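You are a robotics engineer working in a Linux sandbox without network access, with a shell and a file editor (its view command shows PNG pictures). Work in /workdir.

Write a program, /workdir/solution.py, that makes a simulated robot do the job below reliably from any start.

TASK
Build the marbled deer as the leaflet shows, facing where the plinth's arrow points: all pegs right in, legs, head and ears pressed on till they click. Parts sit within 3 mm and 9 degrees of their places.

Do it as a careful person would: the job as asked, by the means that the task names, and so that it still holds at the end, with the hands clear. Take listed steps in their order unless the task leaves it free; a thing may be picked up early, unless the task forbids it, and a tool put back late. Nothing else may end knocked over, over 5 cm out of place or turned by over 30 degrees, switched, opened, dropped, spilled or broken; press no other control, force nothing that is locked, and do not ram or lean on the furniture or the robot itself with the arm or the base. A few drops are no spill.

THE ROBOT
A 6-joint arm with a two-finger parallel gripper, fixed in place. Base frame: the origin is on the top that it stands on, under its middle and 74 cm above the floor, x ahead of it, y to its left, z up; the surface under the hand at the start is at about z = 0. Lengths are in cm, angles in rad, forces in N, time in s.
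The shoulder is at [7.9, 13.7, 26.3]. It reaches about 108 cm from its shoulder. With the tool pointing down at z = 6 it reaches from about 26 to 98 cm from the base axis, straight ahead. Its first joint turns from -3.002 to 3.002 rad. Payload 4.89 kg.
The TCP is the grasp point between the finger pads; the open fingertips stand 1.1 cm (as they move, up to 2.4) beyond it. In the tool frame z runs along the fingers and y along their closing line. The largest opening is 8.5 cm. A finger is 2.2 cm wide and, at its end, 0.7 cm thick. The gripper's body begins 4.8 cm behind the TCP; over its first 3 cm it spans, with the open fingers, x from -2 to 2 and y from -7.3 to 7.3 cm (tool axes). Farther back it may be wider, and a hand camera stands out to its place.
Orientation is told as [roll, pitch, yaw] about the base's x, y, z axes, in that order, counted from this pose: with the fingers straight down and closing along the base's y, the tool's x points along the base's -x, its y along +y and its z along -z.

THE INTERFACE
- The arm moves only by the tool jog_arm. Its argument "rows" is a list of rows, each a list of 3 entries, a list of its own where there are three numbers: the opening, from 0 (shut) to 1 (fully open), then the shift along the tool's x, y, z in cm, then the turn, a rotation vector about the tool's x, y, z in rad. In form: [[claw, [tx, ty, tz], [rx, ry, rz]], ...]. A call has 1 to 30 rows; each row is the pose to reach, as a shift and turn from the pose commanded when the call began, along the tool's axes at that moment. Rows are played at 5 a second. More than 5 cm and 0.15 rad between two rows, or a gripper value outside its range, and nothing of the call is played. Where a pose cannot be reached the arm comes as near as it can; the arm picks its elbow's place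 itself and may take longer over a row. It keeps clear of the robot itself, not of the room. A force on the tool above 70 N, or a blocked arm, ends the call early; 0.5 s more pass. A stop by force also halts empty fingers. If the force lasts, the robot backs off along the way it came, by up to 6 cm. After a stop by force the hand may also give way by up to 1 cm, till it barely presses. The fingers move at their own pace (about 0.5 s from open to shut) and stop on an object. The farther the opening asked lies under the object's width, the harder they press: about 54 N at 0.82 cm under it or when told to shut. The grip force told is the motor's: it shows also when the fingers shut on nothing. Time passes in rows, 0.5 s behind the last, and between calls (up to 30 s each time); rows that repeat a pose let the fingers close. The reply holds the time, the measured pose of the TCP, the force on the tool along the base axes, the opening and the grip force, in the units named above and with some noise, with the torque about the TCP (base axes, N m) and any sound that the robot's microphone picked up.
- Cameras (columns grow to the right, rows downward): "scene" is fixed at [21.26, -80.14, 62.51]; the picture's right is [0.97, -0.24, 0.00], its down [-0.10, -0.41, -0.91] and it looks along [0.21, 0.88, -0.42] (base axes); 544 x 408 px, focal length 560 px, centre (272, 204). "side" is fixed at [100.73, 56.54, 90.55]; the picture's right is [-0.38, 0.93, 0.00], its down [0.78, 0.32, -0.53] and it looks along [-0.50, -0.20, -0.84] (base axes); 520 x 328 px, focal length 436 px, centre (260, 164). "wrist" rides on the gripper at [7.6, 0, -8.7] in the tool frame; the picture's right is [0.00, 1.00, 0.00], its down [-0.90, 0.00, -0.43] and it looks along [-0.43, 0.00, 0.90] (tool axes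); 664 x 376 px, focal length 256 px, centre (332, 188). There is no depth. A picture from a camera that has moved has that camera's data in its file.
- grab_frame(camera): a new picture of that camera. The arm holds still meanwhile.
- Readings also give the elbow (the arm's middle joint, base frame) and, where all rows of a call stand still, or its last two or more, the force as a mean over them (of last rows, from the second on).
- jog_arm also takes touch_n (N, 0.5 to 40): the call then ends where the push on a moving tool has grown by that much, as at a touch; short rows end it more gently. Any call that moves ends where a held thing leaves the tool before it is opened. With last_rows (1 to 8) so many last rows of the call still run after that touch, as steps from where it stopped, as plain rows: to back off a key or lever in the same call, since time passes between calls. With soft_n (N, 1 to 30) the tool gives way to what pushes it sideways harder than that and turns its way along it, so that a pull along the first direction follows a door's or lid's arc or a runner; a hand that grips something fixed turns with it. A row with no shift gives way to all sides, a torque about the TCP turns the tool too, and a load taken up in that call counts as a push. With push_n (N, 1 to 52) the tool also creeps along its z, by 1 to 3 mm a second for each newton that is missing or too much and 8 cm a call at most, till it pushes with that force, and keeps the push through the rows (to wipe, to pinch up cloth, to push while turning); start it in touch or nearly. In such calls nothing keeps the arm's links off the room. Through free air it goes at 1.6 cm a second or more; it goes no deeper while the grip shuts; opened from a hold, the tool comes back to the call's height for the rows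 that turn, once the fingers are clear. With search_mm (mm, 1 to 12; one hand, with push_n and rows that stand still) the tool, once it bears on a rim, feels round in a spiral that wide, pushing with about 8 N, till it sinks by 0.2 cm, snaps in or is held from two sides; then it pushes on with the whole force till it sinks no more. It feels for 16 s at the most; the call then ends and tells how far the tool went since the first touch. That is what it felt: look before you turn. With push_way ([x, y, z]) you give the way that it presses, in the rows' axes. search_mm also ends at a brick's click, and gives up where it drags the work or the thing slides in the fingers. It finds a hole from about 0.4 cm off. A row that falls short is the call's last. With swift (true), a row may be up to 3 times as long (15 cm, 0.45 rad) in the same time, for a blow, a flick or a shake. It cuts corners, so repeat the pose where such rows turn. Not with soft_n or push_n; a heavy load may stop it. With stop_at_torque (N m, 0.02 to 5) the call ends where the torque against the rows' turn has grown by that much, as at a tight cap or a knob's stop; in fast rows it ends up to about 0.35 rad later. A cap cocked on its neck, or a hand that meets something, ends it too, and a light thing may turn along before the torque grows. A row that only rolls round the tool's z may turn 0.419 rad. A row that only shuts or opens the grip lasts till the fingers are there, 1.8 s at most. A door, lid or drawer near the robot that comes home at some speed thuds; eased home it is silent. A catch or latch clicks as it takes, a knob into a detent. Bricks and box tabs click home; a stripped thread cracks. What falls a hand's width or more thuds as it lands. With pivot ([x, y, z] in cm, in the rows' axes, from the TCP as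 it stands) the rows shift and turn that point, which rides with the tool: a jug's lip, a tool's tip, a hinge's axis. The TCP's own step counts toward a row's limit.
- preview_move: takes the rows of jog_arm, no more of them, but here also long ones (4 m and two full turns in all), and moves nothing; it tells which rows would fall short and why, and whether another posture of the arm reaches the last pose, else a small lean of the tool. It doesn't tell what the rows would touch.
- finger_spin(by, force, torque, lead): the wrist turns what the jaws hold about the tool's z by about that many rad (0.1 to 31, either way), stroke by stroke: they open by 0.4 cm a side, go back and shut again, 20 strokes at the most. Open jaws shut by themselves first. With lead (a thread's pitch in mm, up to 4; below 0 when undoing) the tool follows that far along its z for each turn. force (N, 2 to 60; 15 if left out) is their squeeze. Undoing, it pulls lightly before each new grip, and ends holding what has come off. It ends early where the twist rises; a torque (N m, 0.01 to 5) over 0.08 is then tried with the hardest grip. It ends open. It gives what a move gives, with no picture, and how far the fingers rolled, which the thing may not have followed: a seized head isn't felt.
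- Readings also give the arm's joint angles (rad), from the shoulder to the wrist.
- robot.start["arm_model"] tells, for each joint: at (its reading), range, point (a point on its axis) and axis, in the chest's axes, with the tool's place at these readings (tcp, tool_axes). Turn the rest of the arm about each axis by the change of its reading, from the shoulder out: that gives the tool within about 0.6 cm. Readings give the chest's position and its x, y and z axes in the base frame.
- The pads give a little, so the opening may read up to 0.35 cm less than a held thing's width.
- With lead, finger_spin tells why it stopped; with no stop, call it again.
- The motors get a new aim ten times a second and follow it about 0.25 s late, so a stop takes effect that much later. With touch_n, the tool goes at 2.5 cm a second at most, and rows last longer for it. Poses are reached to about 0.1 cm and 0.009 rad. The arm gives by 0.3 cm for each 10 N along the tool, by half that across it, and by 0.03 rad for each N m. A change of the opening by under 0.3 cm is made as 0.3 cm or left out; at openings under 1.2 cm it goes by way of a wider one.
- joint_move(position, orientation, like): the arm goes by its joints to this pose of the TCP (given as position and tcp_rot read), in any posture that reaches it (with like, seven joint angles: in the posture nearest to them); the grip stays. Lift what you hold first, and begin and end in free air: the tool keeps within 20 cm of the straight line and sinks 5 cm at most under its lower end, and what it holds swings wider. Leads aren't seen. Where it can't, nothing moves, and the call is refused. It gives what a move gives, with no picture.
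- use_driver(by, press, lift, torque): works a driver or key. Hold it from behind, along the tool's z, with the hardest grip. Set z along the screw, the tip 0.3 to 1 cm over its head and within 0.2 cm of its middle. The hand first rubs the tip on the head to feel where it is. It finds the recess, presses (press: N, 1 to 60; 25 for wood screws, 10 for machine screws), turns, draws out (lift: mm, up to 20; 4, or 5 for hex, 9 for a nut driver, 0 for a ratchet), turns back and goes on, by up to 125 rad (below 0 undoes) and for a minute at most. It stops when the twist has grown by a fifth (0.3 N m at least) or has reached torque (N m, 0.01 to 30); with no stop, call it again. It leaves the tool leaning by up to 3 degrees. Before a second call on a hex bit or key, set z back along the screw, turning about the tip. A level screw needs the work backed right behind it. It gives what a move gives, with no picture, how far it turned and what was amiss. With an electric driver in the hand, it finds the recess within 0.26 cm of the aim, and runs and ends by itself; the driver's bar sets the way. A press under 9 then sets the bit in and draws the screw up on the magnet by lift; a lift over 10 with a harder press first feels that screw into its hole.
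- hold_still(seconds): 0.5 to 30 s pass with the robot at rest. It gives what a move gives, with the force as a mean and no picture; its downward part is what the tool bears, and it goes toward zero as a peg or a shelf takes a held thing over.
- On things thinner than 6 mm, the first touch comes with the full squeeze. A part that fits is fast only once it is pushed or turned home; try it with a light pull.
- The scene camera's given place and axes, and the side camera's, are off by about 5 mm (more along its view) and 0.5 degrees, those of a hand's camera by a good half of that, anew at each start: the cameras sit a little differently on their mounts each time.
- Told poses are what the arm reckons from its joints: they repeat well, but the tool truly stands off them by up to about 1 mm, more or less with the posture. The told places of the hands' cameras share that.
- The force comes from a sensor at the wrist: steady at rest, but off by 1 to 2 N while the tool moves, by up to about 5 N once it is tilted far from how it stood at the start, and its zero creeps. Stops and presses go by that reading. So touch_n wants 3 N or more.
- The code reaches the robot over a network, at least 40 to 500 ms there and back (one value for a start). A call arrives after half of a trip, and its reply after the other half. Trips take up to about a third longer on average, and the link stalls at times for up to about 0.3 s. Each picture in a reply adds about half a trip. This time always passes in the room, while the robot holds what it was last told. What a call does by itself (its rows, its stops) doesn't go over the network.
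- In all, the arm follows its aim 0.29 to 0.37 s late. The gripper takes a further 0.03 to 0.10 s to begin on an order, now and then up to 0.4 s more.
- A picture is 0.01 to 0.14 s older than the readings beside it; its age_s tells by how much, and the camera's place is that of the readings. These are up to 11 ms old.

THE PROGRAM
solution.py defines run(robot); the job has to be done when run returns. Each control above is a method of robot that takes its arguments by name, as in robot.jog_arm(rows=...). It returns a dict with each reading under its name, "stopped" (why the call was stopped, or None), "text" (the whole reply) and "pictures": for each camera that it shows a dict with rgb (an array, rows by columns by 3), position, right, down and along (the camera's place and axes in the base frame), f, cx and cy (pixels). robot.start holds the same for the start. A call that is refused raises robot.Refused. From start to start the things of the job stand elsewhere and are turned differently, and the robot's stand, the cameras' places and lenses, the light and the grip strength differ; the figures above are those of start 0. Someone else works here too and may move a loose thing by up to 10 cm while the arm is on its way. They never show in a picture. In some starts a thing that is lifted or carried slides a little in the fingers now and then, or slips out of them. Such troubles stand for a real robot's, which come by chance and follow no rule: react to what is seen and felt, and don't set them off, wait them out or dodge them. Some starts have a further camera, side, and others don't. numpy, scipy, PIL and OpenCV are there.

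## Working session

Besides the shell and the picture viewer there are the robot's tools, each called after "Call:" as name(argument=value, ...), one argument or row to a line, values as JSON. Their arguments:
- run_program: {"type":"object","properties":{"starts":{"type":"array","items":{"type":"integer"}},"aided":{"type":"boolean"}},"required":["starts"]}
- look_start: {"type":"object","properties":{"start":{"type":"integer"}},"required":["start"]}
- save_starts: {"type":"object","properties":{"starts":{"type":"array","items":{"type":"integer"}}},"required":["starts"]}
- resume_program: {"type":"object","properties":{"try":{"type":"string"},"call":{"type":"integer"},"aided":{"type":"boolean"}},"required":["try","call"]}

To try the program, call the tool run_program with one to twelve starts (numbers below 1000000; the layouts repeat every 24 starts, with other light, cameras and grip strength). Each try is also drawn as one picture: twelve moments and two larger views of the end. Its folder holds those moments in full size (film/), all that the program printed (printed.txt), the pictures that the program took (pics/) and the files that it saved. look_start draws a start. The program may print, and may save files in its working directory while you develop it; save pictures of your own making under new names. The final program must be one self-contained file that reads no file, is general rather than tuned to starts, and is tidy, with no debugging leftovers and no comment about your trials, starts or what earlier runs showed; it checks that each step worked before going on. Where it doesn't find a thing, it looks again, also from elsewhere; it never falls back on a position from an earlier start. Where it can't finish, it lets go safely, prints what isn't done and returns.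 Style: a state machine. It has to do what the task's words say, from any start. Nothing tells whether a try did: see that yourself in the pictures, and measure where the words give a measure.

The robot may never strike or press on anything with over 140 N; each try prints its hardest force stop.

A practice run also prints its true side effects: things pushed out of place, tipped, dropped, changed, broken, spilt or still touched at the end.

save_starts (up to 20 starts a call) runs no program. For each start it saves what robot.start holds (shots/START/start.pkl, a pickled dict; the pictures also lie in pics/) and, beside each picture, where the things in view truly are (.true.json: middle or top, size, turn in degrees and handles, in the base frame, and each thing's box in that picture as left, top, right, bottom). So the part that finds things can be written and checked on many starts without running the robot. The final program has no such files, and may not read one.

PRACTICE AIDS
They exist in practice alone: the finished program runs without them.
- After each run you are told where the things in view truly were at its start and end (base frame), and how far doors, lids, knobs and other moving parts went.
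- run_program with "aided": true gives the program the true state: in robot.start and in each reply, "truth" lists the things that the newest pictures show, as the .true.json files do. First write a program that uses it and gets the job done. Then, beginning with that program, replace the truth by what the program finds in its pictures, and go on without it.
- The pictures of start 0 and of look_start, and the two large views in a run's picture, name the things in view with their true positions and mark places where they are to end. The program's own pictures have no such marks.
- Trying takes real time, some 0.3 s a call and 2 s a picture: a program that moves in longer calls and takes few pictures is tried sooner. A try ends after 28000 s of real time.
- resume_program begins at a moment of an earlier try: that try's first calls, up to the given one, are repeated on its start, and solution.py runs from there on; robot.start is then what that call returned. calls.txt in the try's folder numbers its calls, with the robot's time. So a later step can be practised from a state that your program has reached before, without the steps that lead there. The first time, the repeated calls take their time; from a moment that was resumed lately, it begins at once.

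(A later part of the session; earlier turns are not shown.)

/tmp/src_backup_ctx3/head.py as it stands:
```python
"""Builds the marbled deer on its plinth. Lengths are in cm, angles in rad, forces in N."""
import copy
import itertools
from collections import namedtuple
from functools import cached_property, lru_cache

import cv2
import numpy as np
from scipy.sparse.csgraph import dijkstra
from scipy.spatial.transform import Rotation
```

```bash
        """Brings the part before its seat, and measures the part and the seat from there."""
        hand, step, table = self.hand, self.step, self.table
        self.seat = table.seat(step)
        self.carry_to(self.hand_at(step.depth + 2.0))
        views = []
        for pose in self.seat_viewpoints():
            hand.move(pose)
            views.append(self.look())
        self.find_in_hand(views)
        self.find_seat(views)
        hand.move(self.hand_at(step.depth + 2.0))
        hand.settle(self.hand_at(step.depth + 0.5))
        views.append(self.look())
        self.find_in_hand(views[-1:])
        self.find_seat(views)
        if clearance(self.hand_at(0), hand_balls(hand.width), table.solids())[0] < -0.25:
            raise Trouble(f"the {step.kind} sits so in the fingers that they would be in the way")
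        return self.insert

    def insert(self):
        hand, step = self.hand, self.step
        hand.settle(self.hand_at(step.depth + 0.3))
        if not self.slide_in():
            self.aims += 1
            hand.move(shifted(hand.aim, self.way() * (self.short_of() - step.depth - 2.0)), 0.3)
            if self.aims < 3:
                return self.aim
            raise Trouble(f"the {step.name} does not go in")
        self.unsure.add(step.name)
        self.table.built[step.name] = self.table.built[step.onto] @ step.seat
        return self.push_home

    def push_home(self):
        """Presses a part that clicks until it does, and lets go."""
        hand, step = self.hand, self.step
        before = self.clicks_at_grip
        for force in (20, 30, 38, 45, 52) if step.clicks else ():
            if hand.clicks == before:
                hand.push(self.way(), force, 12)
                log("push", force, self.short_of())
        if hand.clicks > before or not step.clicks:
            self.unsure.discard(step.name)
        self.let_go()
        return self.check

    def check(self):
        """Measures how the part sits."""
        step, table = self.step, self.table
        place, views = carry(table.seat(step), SHAPES[step.kind].middle), [self.look()]
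        screens = table.surroundings() + table.deer_solids(step.name)
        for slant in (0.5, 0.6, 0.3):
            views.append(self.look_at(place, 14 + SHAPES[step.kind].radius, views, slant, screens))
            result = self.measure(step, views)
            if result.score > SURE and self.sits_well(step, result):
                break
        return self.settle_up(step, result) or self.choose

    def press(self):
        """Takes hold of a part that is not right in, and pushes it home."""
        step, table = self.step, self.table
        self.presses[step.name] += 1
        self.seat, self.views = table.seat(step), []
        part, solids = Thing(step.kind, table.plinth @ table.built[step.name]), table.surroundings() + table.deer_solids(step.name)
        options = grasps(step.kind)
        costs = own_costs(options) + seat_costs(options, self.seat, step, solids, (0,)) + seat_costs(options, part.pose, step, solids, (0,))
        self.grip(part, ranked(options, costs), solids)
        self.slide_in()
        return self.push_home

    def review(self):
        """Looks at the deer from all sides, and goes back to any part that has shifted."""
        table, views = self.table, []
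        self.reviews += 1
        for side in np.arange(4) * np.pi / 2 + np.pi / 4:
            towards = table.plinth[:3, :3] @ turn(Z * side) @ unit([1, 0, -0.6])
            with contextlib.suppress(NoWay):
                views.append(self.look_at(carry(table.plinth, 13 * Z), 25, views, 0.7, table.surroundings(), towards))
        for step in STEPS:
            if self.reviews < 4 and not step.clicks and all(other.onto != step.name for other in STEPS):
                result = self.measure(step, views)
                state = self.settle_up(step, result) if result.seen > 60 else None
                if state:
                    self.step = step
                    return state
        return self.finish

    def recover(self):
        """Frees the hand after a trouble, and finds out how things lie now."""
        hand, table = self.hand, self.table
        if not self.ready:
            table.things = []
            return self.survey
        if self.grasp is not None:
            self.failed.append(self.grasp)
        if self.held is not None and hand.holds and self.step.name not in table.built:
            self.lay_aside()
        if self.held is not None:
            self.focus = hand.pose[:3, 3]
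        if self.grasp is not None:
            self.let_go()
        self.look_again(self.focus, 0.45 if self.troubles[self.step.name] < 3 else 0.3)
        return self.check if self.step.name in table.built and self.step.name in self.unsure else self.choose

    def finish(self):
        """Leaves the hand empty, open and clear."""
        if self.held is not None and self.hand.holds:
            with contextlib.suppress(Trouble):
                self.lay_aside()
        if self.grasp is not None:
            self.let_go()
        self.rise(38)

    # ------------------------------------------------------------ holding a part

    def grip(self, part, options, screens):
        """Closes the fingers on a part, with the first of these grasps that the hand can get to."""
        hand = self.hand
        self.grips[self.step.name] += 1
        for grasp in options[:12]:
            opening = min(grasp.width + PICK_PLAY, FULL_WIDTH)
            if self.travel(part.pose @ grasp.hand @ frame(-Z * 4), opening):
                break
        else:
            raise NoWay(f"there is no way to the {part.kind}")
        log("grasp", round(grasp.cost, 1), "width", grasp.width, "line", grasp.hand[:3, 1].round(1), "along", grasp.hand[:3, 2].round(1), "lean", lean(hand.aim))
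        view = self.look()
        result = fit(part.shape, part.pose, [view], [0.1, 0.1, 0.02, 0.01, 0.01, 0.02], NEAR, screens)
        log("before grip", result.score, result.seen, twist(part.pose, result.pose)[:3])
        snap("pregrasp", [(view, part.shape, result.pose, screens)])
        if result.score < 0.4 and result.seen > 20:
            raise Trouble(f"the {part.kind} is no longer where it was")
        part.pose = result.pose
        goal = part.pose @ grasp.hand
        hand.settle(goal @ frame(-Z * 4))
        self.grasp = grasp
        if hand.feel(goal[:3, 2] * 4, 6, 0.25) and apart(hand.pose, goal)[0] > 0.2:
            raise Trouble(f"the fingers met something on their way round the {part.kind}")
        self.clicks_at_grip = hand.clicks
        hand.set_opening(grasp.width - 1.0, gently=True)
        log("gripped", hand.width - grasp.width)
        if not -0.45 < hand.width - grasp.width < 0.25:
            raise Trouble(f"the fingers did not close on the {part.kind} as they should")
        inside = inverse(hand.pose) @ part.pose
        self.held = Thing(part.kind, shifted(inside, -Y * carry(inside, grasp.centre)[1]))

    def find_in_hand(self, views):
        """Measures how the part sits in the fingers, where it may have slid."""
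        held, pivot, views = self.held, self.grasp.centre, [view.bare for view in views]
        if not self.hand.holds:
            raise Trouble(f"the {held.kind} is no longer in the fingers")
        best = fit(held.shape, held.pose, views, IN_HAND, NEAR + FINE, pivot=pivot)
        if best.score < 0.88:
            moves = [frame(way * by) for way in (X, Z) for by in (-0.5, 0, 0.5)][1:] + [frame(axes=Y * by) for by in (-0.3, 0.3)]
            slid = max((fit(held.shape, move @ held.pose, views[-1:], SLID_IN_HAND, WIDE, pivot=pivot) for move in moves), key=lambda other: other.score)
            best = slid if slid.score > best.score + 0.04 else best
        log("in hand", best.score, twist(frame(carry(held.pose, pivot)), frame(carry(best.pose, pivot), best.pose[:3, :3] @ held.pose[:3, :3].T)))
        snap("inhand", [(views[-1], held.shape, best.pose)])
        if best.score < DOUBTFUL:
            raise Trouble(f"the {held.kind} can't be made out in the fingers")
        held.pose = best.pose

    def carry_to(self, pose):
        if not self.travel(pose):
            raise NoWay(f"there is no way to carry the {self.held.kind}")

    def lay_aside(self):
        """Lowers what the fingers hold onto a free place on the table."""
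        hand = self.hand
        height = 2.5 + 2 * self.held.shape.radius
        poses = [upright(frame(spot, turn(Z * yaw) @ hand.aim[:3, :3]), height) for spot in self.table.free_spots() for yaw in (0, 1.6, -1.6)]
        if not any(self.travel(pose) for pose in poses):
            raise NoWay(f"there is no place to lay the {self.held.kind} aside")
        hand.feel(Z * (tip_reach(hand.width) + 0.2 - height), 4, 0.2)

    def let_go(self):
        hand = self.hand
        hand.set_opening(max(min(self.grasp.width + RELEASE_PLAY, FULL_WIDTH), hand.opening), gently=True)
        self.held = self.grasp = None
        hand.move(hand.aim @ frame(-Z * 4), 0.6)

    # ------------------------------------------------------------ fitting a part

    def way(self):
        return self.seat[:3, :3] @ self.step.way

    def hand_at(self, out):
        """The hand's pose with the held part so far out from its seat."""
        return shifted(self.seat, -self.way() * out) @ inverse(self.held.pose)

    def short_of(self):
        """How far the held part still is from its seat."""
        return (self.hand_at(0) - self.hand.pose)[:3, 3] @ self.way()

    def seat_viewpoints(self):
        """Two poses a little to the sides of the hand's, from which the most shows of the deer round the seat."""
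        table, here, view = self.table, self.hand.aim, self.look()
        sides = [sign * here[:3, axis] for axis in (0, 1) for sign in (-1, 1)]
        poses = [shifted(here, side * far + Z * up) for side in sides for far in (3, 5.5) for up in (0.5, 3)]
        gaps = [clearance(straight(here, pose, 1.0), self.balls(), table.solids()).min() for pose in poses]
        poses = [pose for pose, gap in zip(poses, gaps) if gap > min(0.6, max(gaps) - 0.1)]
        middle, shown = carry(inverse(table.plinth) @ self.seat, self.held.shape.middle), []
        for pose in poses:
            edges = outline(table.deer(), table.plinth, view.moved(pose @ inverse(view.holder)), table.surroundings())
            shown.append(np.exp(-np.linalg.norm(edges.points - middle, axis=1) / 3).sum() + 1)
        first = poses[np.argmax(shown)]
        return first, here, poses[np.argmax([count * apart(pose, first)[0] for pose, count in zip(poses, shown)])]

    def find_deer(self, views, without=None, screens=()):
        """The plinth's pose as the arm reckons it in these views."""
        table = self.table
        shape = table.deer([name for name in table.built if name != without])
        return fit(shape, table.plinth, views, ARM_ERROR, NEAR, table.surroundings() + list(screens), pivot=shape.middle)

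    def find_seat(self, views):
        table, step = self.table, self.step
        whole = self.find_deer(views)
        log("deer", whole.score, whole.seen, twist(table.plinth, whole.pose))
        if whole.score < DOUBTFUL:
            raise Trouble("the deer is not as it should be")
        onto = whole.pose @ table.built[step.onto]
        if step.onto != "plinth":
            others = table.deer([name for name in table.built if name != step.onto]).moved(whole.pose).solids
            onto = fit(SHAPES[KINDS[step.onto]], onto, views, PLAY_IN_FIT, FINE, table.surroundings() + others).pose
        snap("seat", [(v, SHAPES[KINDS[step.onto]], onto, table.deer_solids(step.onto)) for v in views[-1:]])
        self.seat = onto @ step.seat

    def slide_in(self):
        """Feels the held part into its seat, or to where it is about to click; returns whether it got there."""
        hand, step, way = self.hand, self.step, self.way()
        free, near = hand.rest(), 0.35 if step.clicks else 0.12
        for force in (4, 6, 8, 10, None, 12):
            if force is None and self.short_of() > step.depth - 0.4:
                hand.push(way, 20 if step.clicks else 9, 3, search_mm=3)
            elif force is not None:
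                hand.feel(way * max((self.hand_at(-0.25) - hand.aim)[:3, 3] @ way, 0.1), force, 0.08)
            felt = hand.rest() - free
            log("touch", force, self.short_of(), felt @ self.seat[:3, :3])
            if self.short_of() < near or hand.clicks > self.clicks_at_grip:
                return True
            hand.move(shifted(hand.aim, np.clip(ARM_GIVE * (felt - way * (felt @ way)), -0.1, 0.1)))
        return self.short_of() < step.depth / 2

    def measure(self, step, views):
        """How a built part sits: its pose in the plinth's axes."""
        table, shape = self.table, SHAPES[step.kind]
        whole = self.find_deer(views, step.name, shape.moved(table.seat(step)).solids)
        seat = whole.pose @ table.built[step.onto] @ step.seat
        screens = table.surroundings() + table.deer([name for name in table.built if name != step.name]).moved(whole.pose).solids
        best = fit(shape, seat, views, LOOSE_IN_FIT, NEAR + FINE, screens)
        for out in (0.5, 1.0, 1.5) if best.score < SURE else ():
            other = fit(shape, seat @ frame(-step.way * out), views, 2 * LOOSE_IN_FIT, WIDE, screens)
            best = other if other.score > best.score + 0.1 else best
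        log("CHECK", step.name, best.score, best.seen, twist(seat, best.pose), "deer", whole.score)
        snap("check", [(v, shape, best.pose, screens) for v in views[-2:]])
        return best._replace(pose=inverse(whole.pose) @ best.pose)

    def sits_well(self, step, result):
        middle = frame(SHAPES[step.kind].middle)
        off = twist(self.table.built[step.onto] @ step.seat @ middle, result.pose @ middle)
        return -off[:3] @ step.way < 0.2 or step.clicks and step.name not in self.unsure

    def settle_up(self, step, result):
        """Notes how a part was found to sit; returns the state that puts it right, if it needs that."""
        table = self.table
        if result.score < DOUBTFUL - 0.1 and (step.name in self.unsure or not step.clicks):
            del table.built[step.name]
            self.step, self.focus = step, table.plinth[:3, 3]
            raise Trouble(f"the {step.name} is not in its place")
        if result.score > DOUBTFUL:
            table.built[step.name] = result.pose
        if not self.sits_well(step, result):
            self.unsure.add(step.name)
        return self.press if step.name in self.unsure and self.presses[step.name] < 3 else None


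def run(robot):
    builder = Builder(robot)
    builder.run(builder.survey)
E
python3 - <<'E'
p='/workdir/dev/src/l_builder.py'; s=open(p).read()
s=s.replace('''        for pose in self.seat_viewpoints():
            hand.move(pose)
            views.append(self.look())
        self.find_in_hand(views)
        self.find_seat(views)
        hand.move(self.hand_at(step.depth + 2.0))
''','''        before = hand.aim
        for pose in self.seat_viewpoints():
            hand.go(straight(hand.aim, before) + straight(before, pose))
            views.append(self.look())
        self.find_in_hand(views[-1:])
        self.find_seat(views)
        hand.go(straight(hand.aim, before) + straight(before, self.hand_at(step.depth + 2.0)))
''').replace("        return first, here, poses[","        return first, poses[").replace("        table, here, view = self.table, self.hand.aim, self.look()\n","        table, here, view = self.table, self.hand.aim, self.views[-1]\n")
s=s.replace("        self.find_in_hand([self.look()])\n        self.aims = 0","        self.views = [self.look()]\n        self.find_in_hand(self.views)\n        self.aims = 0")
s=s.replace("self.presses, self.aims, self.reviews = Counter(), Counter(), Counter(), 0, 0","self.presses = Counter(), Counter(), Counter()\n        self.aims = self.reviews = self.clicks_at_grip = 0")
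s=s.replace("        self.seat, self.views = table.seat(step), []\n","        self.seat = table.seat(step)\n")
open(p,'w').write(s)
p='/workdir/dev/src/head.py'; s=open(p).read()
s=s.replace("import namedtuple","import Counter, namedtuple"); open(p,'w').write(s)
p='/workdir/dev/src/j_table.py'; s=open(p).read()
s=s.replace("self.kind, self.pose, self.score = kind, pose, score\n","self.kind, self.pose, self.score = kind, pose, score\n        self.snags = self.stopovers = 0\n")
s=s.replace("sum(thing.score > score for","sum(thing.score >= score for")
open(p,'w').write(s)
p='/workdir/dev/src/c_edges.py'; s=open(p).read()
s=s.replace('''    def pixels(self, local):''','''    def moved(self, T):
        """The same picture, with the camera and its screens moved."""
        other = copy.copy(self)
        other.holder, other.screens = T @ self.holder, [solid.moved(T) for solid in self.screens]
        return other

    def pixels(self, local):''')
open(p,'w').write(s)
p='/workdir/dev/src/f_hand.py'; s=open(p).read()
s=s[:s.index("\n\ndef from_hand")]
s=s.replace('''        return View(picture, self.pose, self.camera, [s.moved(self.pose) for s in finger_screens(self.width)] + arm_screens(self.pose)[:-1])''','''        view = View(picture, self.pose, self.camera, [solid.moved(self.pose) for solid in finger_screens(self.width)])
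        view.bare = view.moved(inverse(self.pose))
        return view''')
open(p,'w').write(s)
p='/workdir/dev/src/k_scout.py'; s=open(p).read()
s=s.replace('''        view = self.hand.look()
        view.bare = from_hand(view)
        return view if self.held is None else view.behind(solid.moved(view.holder) for solid in self.held.solids)''','''        view = self.hand.look()
        return view.behind(arm_screens(view.holder)[:-1] if self.held is None else [solid.moved(view.holder) for solid in self.held.solids])''')
s=s.replace("            view = from_hand(hand.look())\n","            view = hand.look().bare\n")
s=s.replace('''    def balls(self):
        balls = hand_balls(self.hand.width)
''','''    def balls(self, opening=None):
        balls = hand_balls(self.hand.width) if opening is None else np.r_[hand_balls(self.hand.width), hand_balls(opening)]
''')
s=s.replace('''    def travel(self, T):
        poses = route(self.hand.aim, T, self.balls(), self.obstacles(), 12.5 if self.held is None else 0.0)
        if poses is not None:
            self.hand.go(poses)
        return poses is not None
''','''    def travel(self, T, opening=FULL_WIDTH):
        """Goes to T if there is a free way, and returns whether there was; empty fingers go to that opening."""
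        hand, obstacles = self.hand, self.obstacles()
        if self.held is not None:
            poses = route(hand.aim, T, self.balls(), obstacles)
        else:
            poses = route(hand.aim, T, hand_balls(opening), obstacles, 12.5)
            hand.opening = hand.opening if poses is None else opening
        if poses is not None:
            hand.go(poses)
        return poses is not None
''')
s=s.replace('''    def balls(self, opening=None):
        balls = hand_balls(self.hand.width) if opening is None else np.r_[hand_balls(self.hand.width), hand_balls(opening)]
        if self.held is None:
            return balls
        return np.r_[balls, [np.r_[solid.middle, 0.9 * solid.radius] for solid in self.held.solids]]''','''    def balls(self):
        """Balls that fill the open hand, or the hand and what it holds."""
        if self.held is None:
            return hand_balls(FULL_WIDTH)
        return np.r_[hand_balls(self.hand.width), [np.r_[solid.middle, 0.9 * solid.radius] for solid in self.held.solids]]''')
open(p,'w').write(s)
p='/workdir/dev/src/g_grasps.py'; s=open(p).read()
s=s.replace('''def seat_costs(options, pose, step, solids):
    out = -pose[:3, :3] @ step.way
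    return grasp_costs(options, pose, solids, RELEASE_PLAY, [offset_by(out * (step.depth + d)) for d in (0, 2)], 1.65)''','''def seat_costs(options, pose, step, solids, coming_in=True):
    moves = [offset_by(-pose[:3, :3] @ step.way * (step.depth + more)) for more in (0, 2)]
    return grasp_costs(options, pose, solids, RELEASE_PLAY if coming_in else PICK_PLAY, moves * coming_in, 1.65)''')
open(p,'w').write(s)
p='/workdir/dev/src/l_builder.py'; s=open(p).read()
s=s.replace("seat_costs(options, self.seat, step, solids, (0,)) + seat_costs(options, part.pose, step, solids, (0,))","sum(seat_costs(options, pose, step, solids, False) for pose in (part.pose, self.seat))")
open(p,'w').write(s)
E
cat > dev/main_dev.py <<'E'
def run(robot):
    if _RESUME:
        _STATE['n'] = _RESUME[0]
        import base64
        b = _thaw(_pickle.loads(base64.b64decode(_RESUME[1])), {}); b.hand.robot = _Recorder(robot); b.step = None
        for p in b.pads: p[2] = []
        first = b.choose
    else:
        b = Builder(_Recorder(robot)); first = b.survey
    if _LAST < 99: del STEPS[_LAST:]
    b.run(first)
    log('END', round(_time.time() - _STATE['t0']), dict(b.troubles), sorted(b.unsure))
E
python3 - <<'E'
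p='/workdir/dev/devkit.py'; s=open(p).read()
s=s.replace("    if isinstance(o, dict): return {k: _freeze(v)","    if isinstance(o, Counter): return o\n    if isinstance(o, dict): return {k: _freeze(v)").replace("    if isinstance(o, dict): return {k: _thaw(v, seen)","    if isinstance(o, Counter): return o\n    if isinstance(o, dict): return {k: _thaw(v, seen)")
open(p,'w').write(s)
E
cat > dev/t.py <<'E'
exec(open('/workdir/dev/lib.py').read())
for run in ('017_start38','017_start45'):
    V,b,tr=survey_data(run,62); tb=b.table; tb.things=[]; b.look_at=lambda *a,**k: V[0]
    for v in V: pass
    t0=time.time(); b.sort_out(V[:],[],0.45); print(tb.missing(0),tb.missing(SURE),round(time.time()-t0))
E
python3 dev/t.py 2>&1 | cut -c1-120 | head -50
```

```text
spot wood [ 81. -13.   2.] [('block', 0.74, 1.0), ('block', 0.47, 1.0)]
spot pink [ 40. -11.   4.] [('head', 0.77, 1.0), ('head', 0.77, 1.0)]
spot pink [ 29. -11.   4.] [('body', 0.84, 1.0), ('body', 0.82, 1.0)]
spot teal [ 44. -38.   1.] [('collar', 0.79, 1.0), ('collar', 0.81, -1.0)]
spot gold [84. -9.  5.] [('antler', 0.8, 1.0), ('antler', 0.79, 1.0)]
spot gold [79. -9.  5.] [('antler', 0.8, 1.0), ('antler', 0.8, 1.0)]
spot blue [ 43. -29.   2.] [('leg', 0.81, -0.1), ('leg', 0.45, 0.1)]
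spot blue [ 42. -21.   2.] [('leg', 0.89, 1.0), ('leg', 0.86, 1.0)]
spot blue [81. -4.  3.] [('arm', 0.89, 1.0), ('arm', 0.88, 1.0)]
spot blue [88. -0.  1.] [('left ear', 0.84, -0.0), ('right ear', 0.59, -0.2)]
spot blue [ 87. -30.   2.] [('arm', 0.89, 1.0), ('arm', 0.67, 1.0)]
spot blue [71. -8.  3.] [('right ear', 0.75, 1.0), ('right ear', 0.74, 1.0)]
spot blue [29.  9.  1.] [('left ear', 0.2, -0.2), ('left ear', 0.19, 0.5)]
spot white [ 56. -33.   2.] [('tail', 0.85, 1.0), ('tail', 0.63, -0.0)]
spot white [ 73. -39.   2.] [('muzzle', 0.72, 1.0), ('muzzle', 0.68, -1.0)]
spot white [80.  2.  3.] [('tail', 0.38, -0.7), ('tail', 0.37, 0.0)]
[] ['block', 'left ear', 'muzzle', 'right ear'] 70
spot wood [20. 86.  2.] [('block', 0.75, 1.0), ('block', 0.55, 1.0)]
spot pink [11. 47.  4.] [('body', 0.86, 1.0), ('body', 0.78, 1.0)]
spot pink [14. 31.  4.] [('head', 0.89, 1.0), ('head', 0.88, 1.0)]
spot teal [27. 36.  1.] [('collar', 0.84, 1.0), ('collar', 0.84, -1.0)]
spot gold [16. 83.  5.] [('antler', 0.78, 1.0), ('antler', 0.78, 1.0)]
spot gold [16. 88.  5.] [('antler', 0.78, 1.0), ('antler', 0.77, 1.0)]
spot blue [ 9. 76.  1.] [('left ear', 0.89, 0.1), ('right ear', 0.61, -0.1)]
spot blue [27. 53.  2.] [('leg', 0.89, -0.1), ('leg', 0.55, -0.1)]
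spot blue [10. 82.  2.] [('arm', 0.89, 1.0), ('arm', 0.65, 1.0)]
spot blue [19. 82.  2.] [('arm', 0.71, 1.0), ('arm', 0.71, 1.0)]
spot blue [40. 47.  2.] [('leg', 0.87, -0.1), ('leg', 0.5, 0.1)]
spot blue [16. 75.  3.] [('right ear', 0.79, 1.0), ('right ear', 0.77, 1.0)]
spot blue [-4. 29.  1.] [('left ear', 0.29, -0.3), ('left ear', 0.29, -0.3)]
spot blue [56. 66.  1.] [('left ear', 0.13, 0.0), ('left ear', 0.12, -0.1)]
spot white [35. 69.  2.] [('muzzle', 0.74, 1.0), ('muzzle', 0.74, -1.0)]
spot white [35. 84.  2.] [('tail', 0.77, 1.0), ('tail', 0.63, -0.0)]
spot white [ 9. 56.  2.] [('tail', 0.23, -0.8), ('tail', 0.23, 0.7)]
[] ['arm', 'muzzle'] 94
```

```bash
cd /workdir; wc -l dev/src/*.py dev/*.py; ls runs | tail -5
```

```text
   204 dev/src/a_geometry.py
   131 dev/src/b_parts.py
   188 dev/src/c_edges.py
    76 dev/src/d_fit.py
   233 dev/src/e_arm.py
   119 dev/src/f_hand.py
   141 dev/src/g_grasps.py
   221 dev/src/h_recognise.py
    12 dev/src/head.py
   112 dev/src/i_survey.py
   123 dev/src/j_table.py
   242 dev/src/k_scout.py
   394 dev/src/l_builder.py
    99 dev/base.py
    16 dev/build.py
    75 dev/devkit.py
   103 dev/fitshape.py
    83 dev/lib.py
    30 dev/main_aided.py
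    24 dev/main_collect.py
    12 dev/main_dev.py
    16 dev/main_survey.py
    10 dev/main_x.py
   262 dev/old_builder.py
    65 dev/shapes0.py
    12 dev/sheet.py
    14 dev/show.py
     5 dev/t.py
    10 dev/tri.py
  3032 total
014_start35
015_start1
016_start1
017_start38
017_start45
```

```bash
cd /workdir; cat dev/src/head.py dev/src/a_geometry.py dev/src/b_parts.py
```

```text
"""Builds the marbled deer on its plinth. Lengths are in cm, angles in rad, forces in N."""
import contextlib
import copy
import itertools
from collections import Counter, namedtuple
from functools import cached_property, lru_cache

import cv2
import numpy as np
from scipy.sparse.csgraph import dijkstra
from scipy.spatial.transform import Rotation

# ---------------------------------------------------------------- frames

X, Y, Z = np.eye(3)


def unit(v):
    v = np.asarray(v, float)
    return v / np.linalg.norm(v, axis=-1, keepdims=True)


def turn(vector):
    return Rotation.from_rotvec(vector).as_matrix()


def frame(place=(0, 0, 0), axes=None):
    """A rigid transform, from a place and a rotation matrix or rotation vector."""
    T = np.eye(4)
    T[:3, 3] = place
    if axes is not None:
        T[:3, :3] = axes if np.ndim(axes) == 2 else turn(axes)
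    return T


def inverse(T):
    return frame(-T[:3, :3].T @ T[:3, 3], T[:3, :3].T)


def carry(T, points):
    return np.asarray(points, float) @ T[:3, :3].T + T[:3, 3]


def shifted(T, by):
    return frame(T[:3, 3] + by, T[:3, :3])


def twist(A, B):
    """Shift and rotation vector that lead from A to B, along A's axes."""
    D = inverse(A) @ B
    return np.r_[D[:3, 3], Rotation.from_matrix(D[:3, :3]).as_rotvec()]


def apart(A, B):
    """Distance and angle between two poses."""
    d = twist(A, B)
    return np.linalg.norm(d[:3]), np.linalg.norm(d[3:])


def heading(v):
    return np.arctan2(v[1], v[0])


# ---------------------------------------------------------------- convex solids

def directions(rings, around):
    up = np.linspace(-np.pi / 2, np.pi / 2, rings + 2)[1:-1, None]
    a = np.arange(around) * 2 * np.pi / around
    d = np.stack(np.broadcast_arrays(np.cos(up) * np.cos(a), np.cos(up) * np.sin(a), np.sin(up)), -1)
    return np.r_[d.reshape(-1, 3), [Z, -Z]]


BOX_FACES = np.r_[np.eye(3), -np.eye(3)]
ROUND_FACES = directions(7, 16)


class Solid:
    """A convex piece of one colour: its points, the planes that bound it, and its sharp edges.

    A line is (start, end, normal, normal) and shows where both its faces look at the camera.
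    """

    def __init__(self, points, colour, faces=ROUND_FACES, lines=()):
        self.points, self.colour, self.faces = np.asarray(points, float), colour, faces
        self.lines = np.asarray(lines, float).reshape(-1, 4, 3)
        self.offsets = (self.points @ faces.T).max(0)
        self.middle = (self.points.min(0) + self.points.max(0)) / 2
        self.radius = np.linalg.norm(self.points - self.middle, axis=1).max()

    def at(self, place=(0, 0, 0), axes=None):
        return self.moved(frame(place, axes))

    def moved(self, T):
        other = copy.copy(self)
        R = T[:3, :3]
        other.points, other.middle, other.faces = carry(T, self.points), carry(T, self.middle), self.faces @ R.T
        other.offsets = self.offsets + other.faces @ T[:3, 3]
        other.lines = self.lines @ R.T
        other.lines[:, :2] += T[:3, 3]
        return other

    def gap(self, points):
        """How far the points lie outside at least."""
        return (points @ self.faces.T - self.offsets).max(-1)

    def entry(self, eye, rays, grow=0.0):
        """Where the lines eye + t * ray enter the solid (inf where they miss it)."""
        t = np.full(len(rays), np.inf)
        to = self.middle - eye
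        along = rays @ to
        near = to @ to - np.maximum(along, 0) ** 2 / (rays ** 2).sum(1) < (self.radius + 2 * grow) ** 2
        if near.any():
            rate = rays[near] @ self.faces.T
            rate[np.abs(rate) < 1e-9] = 1e-9
            meet = (self.offsets + grow - self.faces @ eye) / rate
            first = np.where(rate < 0, meet, -np.inf).max(1)
            last = np.where(rate > 0, meet, np.inf).min(1)
            t[near] = np.where((first < last) & (last > 0), first, np.inf)
        return t


def ring(a, b, z, n=40):
    angle = np.arange(n) * 2 * np.pi / n
    return np.c_[a * np.cos(angle), b * np.sin(angle), np.full(n, float(z))]


def rim(points, normal):
    """The lines round a flat face of a rounded solid; the points run anticlockwise seen from +z."""
    ahead = np.roll(points, -1, 0)
    out = unit(np.cross(ahead - points, Z))
    return np.stack([points, ahead, out, np.broadcast_to(normal, out.shape)], 1)


def lathe(levels, colour, n=40, rims=()):
    """A solid through level ellipses (a, b, z); rims names the ends (0, -1) that have a sharp edge."""
    rings = [ring(a, b, z, n) for a, b, z in levels]
    lines = [rim(rings[i], Z if i else -Z) for i in rims]
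    return Solid(np.concatenate(rings), colour, lines=np.concatenate(lines) if lines else ())


def blob(a, b, c, colour, power=2.0, low=-1.0, high=1.0, n=40, rims=()):
    """An ellipsoid with a fuller profile along z, cut off at the shares low and high of c."""
    ends = np.arcsin(np.sign([low, high]) * np.minimum(np.abs([low, high]), 1) ** (power / 2))
    angle = np.linspace(*ends, n // 2 + 1)
    level = np.sign(angle) * np.abs(np.sin(angle)) ** (2 / power)
    width = np.abs(np.cos(angle)) ** (2 / power)
    return lathe(np.c_[a * width, b * width, c * level], colour, n, rims)


def rod(start, end, radius, colour):
    ball = directions(9, 16) * radius
    z = unit(np.subtract(end, start))
    x = unit(np.cross(Y if abs(z[1]) < 0.9 else X, z))
    length = np.linalg.norm(np.subtract(end, start))
    points = np.r_[ball[ball[:, 2] < 1e-6], ball[ball[:, 2] > -1e-6] + length * Z]
    return Solid(points, colour).at(start, np.c_[x, np.cross(z, x), z])


def square(half, z=0.0, other=None):
    other = half if other is None else other
    return np.array([[half, -other, z], [half, other, z], [-half, other, z], [-half, -other, z]], float)


def box(low, high, colour):
    corners = np.array(np.meshgrid(*zip(low, high))).reshape(3, -1).T
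    return Solid(corners, colour, BOX_FACES)


def peg(half, length, colour, chamfer=0.1, root=0.5):
    """A square peg along +z with a chamfered tip; it begins a little below z = 0."""
    foot, neck, tip = square(half, -root), square(half, length - chamfer), square(half - chamfer, length)
    side = [X, Y, -X, -Y]
    lines = [[foot[i], neck[i], side[i], side[i - 1]] for i in range(4)]
    return Solid(np.r_[foot, neck, tip], colour, BOX_FACES, lines)


class Mark:
    """A closed outline on a surface: a socket's mouth or a coloured patch."""

    def __init__(self, points, normal, colour):
        self.points, self.normal, self.colour = np.asarray(points, float), unit(normal), colour

    def moved(self, T):
        return Mark(carry(T, self.points), T[:3, :3] @ self.normal, self.colour)


class Shape:
    """Solids and marks that move as one."""

    def __init__(self, solids=(), marks=()):
        self.solids, self.marks = list(solids), list(marks)

    def __add__(self, other):
        return Shape(self.solids + other.solids, self.marks + other.marks)

    def moved(self, T):
        return Shape([s.moved(T) for s in self.solids], [m.moved(T) for m in self.marks])

    @cached_property
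    def points(self):
        return np.concatenate([s.points for s in self.solids])

    @cached_property
    def middle(self):
        return (self.points.min(0) + self.points.max(0)) / 2

    @cached_property
    def radius(self):
        return np.linalg.norm(self.points - self.middle, axis=1).max()


def first_hit(solids, eye, rays, grow=0.0):
    t = np.full(len(rays), np.inf)
    for solid in solids:
        t = np.minimum(t, solid.entry(eye, rays, grow))
    return t
# ---------------------------------------------------------------- the parts
# Each is modelled as it stands in the deer: z up, its front toward -y.

def side_socket(size, middle, level, half, way):
    """The mouth of a level socket in a blob of this size (a, b, c, power) whose middle is at that height."""
    a, b, c, power = size
    across, deep = (a, b) if way[1] else (b, a)
    points = []
    for u, v in half * np.array([(1, -1), (1, 0), (1, 1), (0, 1), (-1, 1), (-1, 0), (-1, -1), (0, -1)]):
        full = (1 - abs((level + v - middle) / c) ** power) ** (2 / power)
        points.append(way * deep * np.sqrt(full - (u / across) ** 2) + np.cross(Z, way) * u + Z * (level + v))
    return Mark(points, way, "hole")


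def soft_cylinder(radius, low, high, colour, edge=0.06):
    small = radius - edge
    return lathe([(small, small, low), (radius, radius, low + edge), (radius, radius, high - edge), (small, small, high)], colour, 24)


def plinth_shape():
    disc = lathe([(6.49, 6.49, 0), (6.49, 6.49, 1.26), (6.11, 6.11, 1.64)], "black", 64)
    pegs = [peg(0.45, 1.56, "black", root=0).at((side * 2.1, 0, 1.64)) for side in (-1, 1)]
    return Shape([disc] + pegs, [Mark([[0, -5.94, 1.66], [1.34, -3.98, 1.66], [-1.34, -3.98, 1.66]], Z, "pink")])


def leg_shape():
    shin = blob(1.806, 2.013, 2.8, "blue", 4.24, -0.739, 0.822, rims=(0, -1)).at((0, 0, 2.07))
    pin = lathe([(0.5, 0.5, 4.37), (0.5, 0.5, 5.66), (0.4, 0.4, 5.76)], "white", 20)
    toes = [blob(0.76, 1.0, 0.7, "black", 4.7, -0.92, n=24).at((side * 0.68, -1.96, 0.645)) for side in (-1, 1)]
    return Shape([shin, pin] + toes, [Mark(square(0.464), -Z, "hole")])


def body_shape():
    size, middle = (4.11, 2.81, 4.0, 2.756), 2.88
    belly = ring(1.51, 1.243, 0, 16)
    belly = np.c_[belly[:, 0], -2.81 * np.sqrt(1 - (belly[:, 0] / 4.11) ** 2 - np.abs(belly[:, 1] / 4.0) ** 2.756), belly[:, 1] + 2.91]
    trunk = blob(*size[:3], "pink", size[3], -middle / size[2], n=48).at((0, 0, middle))
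    sockets = [side_socket(size, middle, 2.19, 0.46, Y)] + [side_socket(size, middle, 4.29, 0.46, way) for way in (X, -X)]
    return Shape([trunk, peg(0.605, 2.55, "white").at((0, 0, 6.6))], sockets + [Mark(belly, -Y, "white")])


def head_shape():
    size, middle = (4.505, 2.9, 3.52, 2.77), 3.16
    solids = [blob(*size[:3], "pink", size[3], -middle / size[2], n=48).at((0, 0, middle))]
    marks = [side_socket(size, middle, 2.4, 0.46, -Y)]
    for side in (-1, 1):
        for x, z in ((3.2, 6.515), (1.25, 6.77)):
            solids.append(soft_cylinder(0.835, z - 1.8, z, "pink", 0.08).at((side * x, 0, 0)))
            marks.append(Mark(square(0.364, z) + side * x * X, Z, "hole"))
        solids.append(blob(0.38, 0.295, 0.487, "black", n=16).at((side * 1.88, -2.523, 4.28)))
    return Shape(solids, marks)


def arm_shape():
    return Shape([blob(1.15, 1.293, 2.47, "blue", 2.97).at((0, 0, 2.783)),
                  peg(0.455, 1.556, "white").at((-1.1, 0, 3.973), -Y * np.pi / 2),
                  blob(0.885, 1.05, 0.776, "black", 3.13, -0.856, n=24).at((0, 0, 0.664))])


def muzzle_shape():
    return Shape([blob(1.796, 1.11, 1.356, "white", 2.87, -0.86).at((0, 0, 1.165)),
                  peg(0.455, 1.63, "white").at((0, 1.0, 1.17), -X * np.pi / 2),
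                  blob(0.634, 0.372, 0.441, "black", n=24).at((0, -1.012, 1.567))])


def tail_shape():
    return Shape([blob(1.104, 1.259, 1.16, "white", 2.465, -0.673).at((0, 0, 0.781)),
                  peg(0.455, 1.64, "white").at((0, -1.1, 0.973), X * np.pi / 2)])


def collar_shape():
    disc = lathe([(2.49, 2.49, 0), (2.49, 2.49, 0.55)], "teal", 48, rims=(0, -1))
    bell = blob(0.583, 0.583, 0.583, "gold", low=-0.7, n=24).at((0, -2.906, 0.42))
    return Shape([disc, bell], [Mark(square(0.626, 0.55), Z, "gap"), Mark(square(0.626), -Z, "gap")])


def leaf_frame(side):
    return frame((side * 1.195, 0, 1.715), side * 0.73 * Y)


def ear_shape(side):
    leaf = leaf_frame(side)
    patch = ring(0.537, 1.28, 0, 16)
    return Shape([blob(1.055, 0.61, 1.99, "blue").moved(leaf), peg(0.356, 1.13, "white", root=0).at(axes=X * np.pi),
                  soft_cylinder(0.653, 0, 0.68, "blue"), blob(0.6, 0.22, 1.35, "white", n=24).at((0, -0.45, 0.12)).moved(leaf)],
                 [Mark(np.c_[patch[:, 0], np.full(16, -0.515), patch[:, 1] + 0.25], -Y, "white").moved(leaf)])


def antler_shape():
    rods = [((0, 0.55), (0, 2.97), 0.482), ((0, 2.97), (1.217, 5.64), 0.492),
            ((0.05, 3.368), (2.018, 4.126), 0.409), ((0.643, 4.02), (-0.283, 5.642), 0.412)]
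    solids = [rod((a[0], 0, a[1]), (b[0], 0, b[1]), radius, "gold") for a, b, radius in rods]
    return Shape([solids[0], peg(0.356, 1.2, "white", root=0).at(axes=X * np.pi), soft_cylinder(0.68, 0, 0.5, "gold")] + solids[1:])


def block_shape():
    rails = [Solid(box((-12, front, 0), (12, back, top), "wood").points, "wood", BOX_FACES,
                   rim(np.array([[12, front, top], [12, back, top], [-12, back, top], [-12, front, top]]), Z))
             for front, back, top in ((-5.19, -1.19, 2.36), (1.32, 5.32, 1.96))]
    return Shape(rails + [box((-12, -1.5, 0), (12, 1.6, 0.4), "wood")], [Mark(ring(1.372, 1.372, 2.36, 24) + (side * 6, -3.19, 0), Z, "hole") for side in (-1, 1)])


def leaflet_shape():
    profile = [(-9.84, 0), (5.3, 26.1), (5.6, 25.9), (-9.3, 0)]
    faces = np.r_[BOX_FACES, [unit([0, -1, 0.58]), unit([0, 1, -0.58])]]
    return Shape([Solid([(x, y, z) for x in (-21, 21) for y, z in profile], "white", faces)])


SHAPES = {"plinth": plinth_shape(), "leg": leg_shape(), "body": body_shape(), "head": head_shape(), "arm": arm_shape(),
          "muzzle": muzzle_shape(), "tail": tail_shape(), "collar": collar_shape(), "left ear": ear_shape(1),
          "right ear": ear_shape(-1), "antler": antler_shape(), "block": block_shape(), "leaflet": leaflet_shape()}

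# A step puts a part of that kind at its seat on the part of an earlier step. It goes in along way
# (the part's axes), for depth cm from where peg and socket meet; some parts click at the end.
Step = namedtuple("Step", "name kind onto seat way depth clicks")
HALF_TURN = Z * np.pi
STEPS = [
    Step("left leg", "leg", "plinth", frame((2.1, 0, 1.64)), -Z, 1.56, True),
    Step("right leg", "leg", "plinth", frame((-2.1, 0, 1.64)), -Z, 1.56, True),
    Step("body", "body", "plinth", frame((0, 0, 6.03)), -Z, 1.39, False),
    Step("left arm", "arm", "body", frame((5.15, 0, 0.317)), -X, 1.55, False),
    Step("right arm", "arm", "body", frame((-5.15, 0, 0.317), HALF_TURN), -X, 1.55, False),
    Step("tail", "tail", "body", frame((0, 4.0, 1.217)), -Y, 1.55, False),
    Step("collar", "collar", "body", frame((0, 0, 6.85)), -Z, 2.3, False),
    Step("head", "head", "body", frame((0, 0, 7.5)), -Z, 1.65, True),
    Step("left ear", "left ear", "head", frame((3.2, 0, 6.515)), -Z, 1.13, True),
    Step("right ear", "right ear", "head", frame((-3.2, 0, 6.515)), -Z, 1.13, True),
    Step("left antler", "antler", "head", frame((1.25, 0, 6.77)), -Z, 1.2, False),
    Step("right antler", "antler", "head", frame((-1.25, 0, 6.77), HALF_TURN), -Z, 1.2, False),
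    Step("muzzle", "muzzle", "head", frame((0, -4.08, 1.23)), Y, 1.45, False),
]
```

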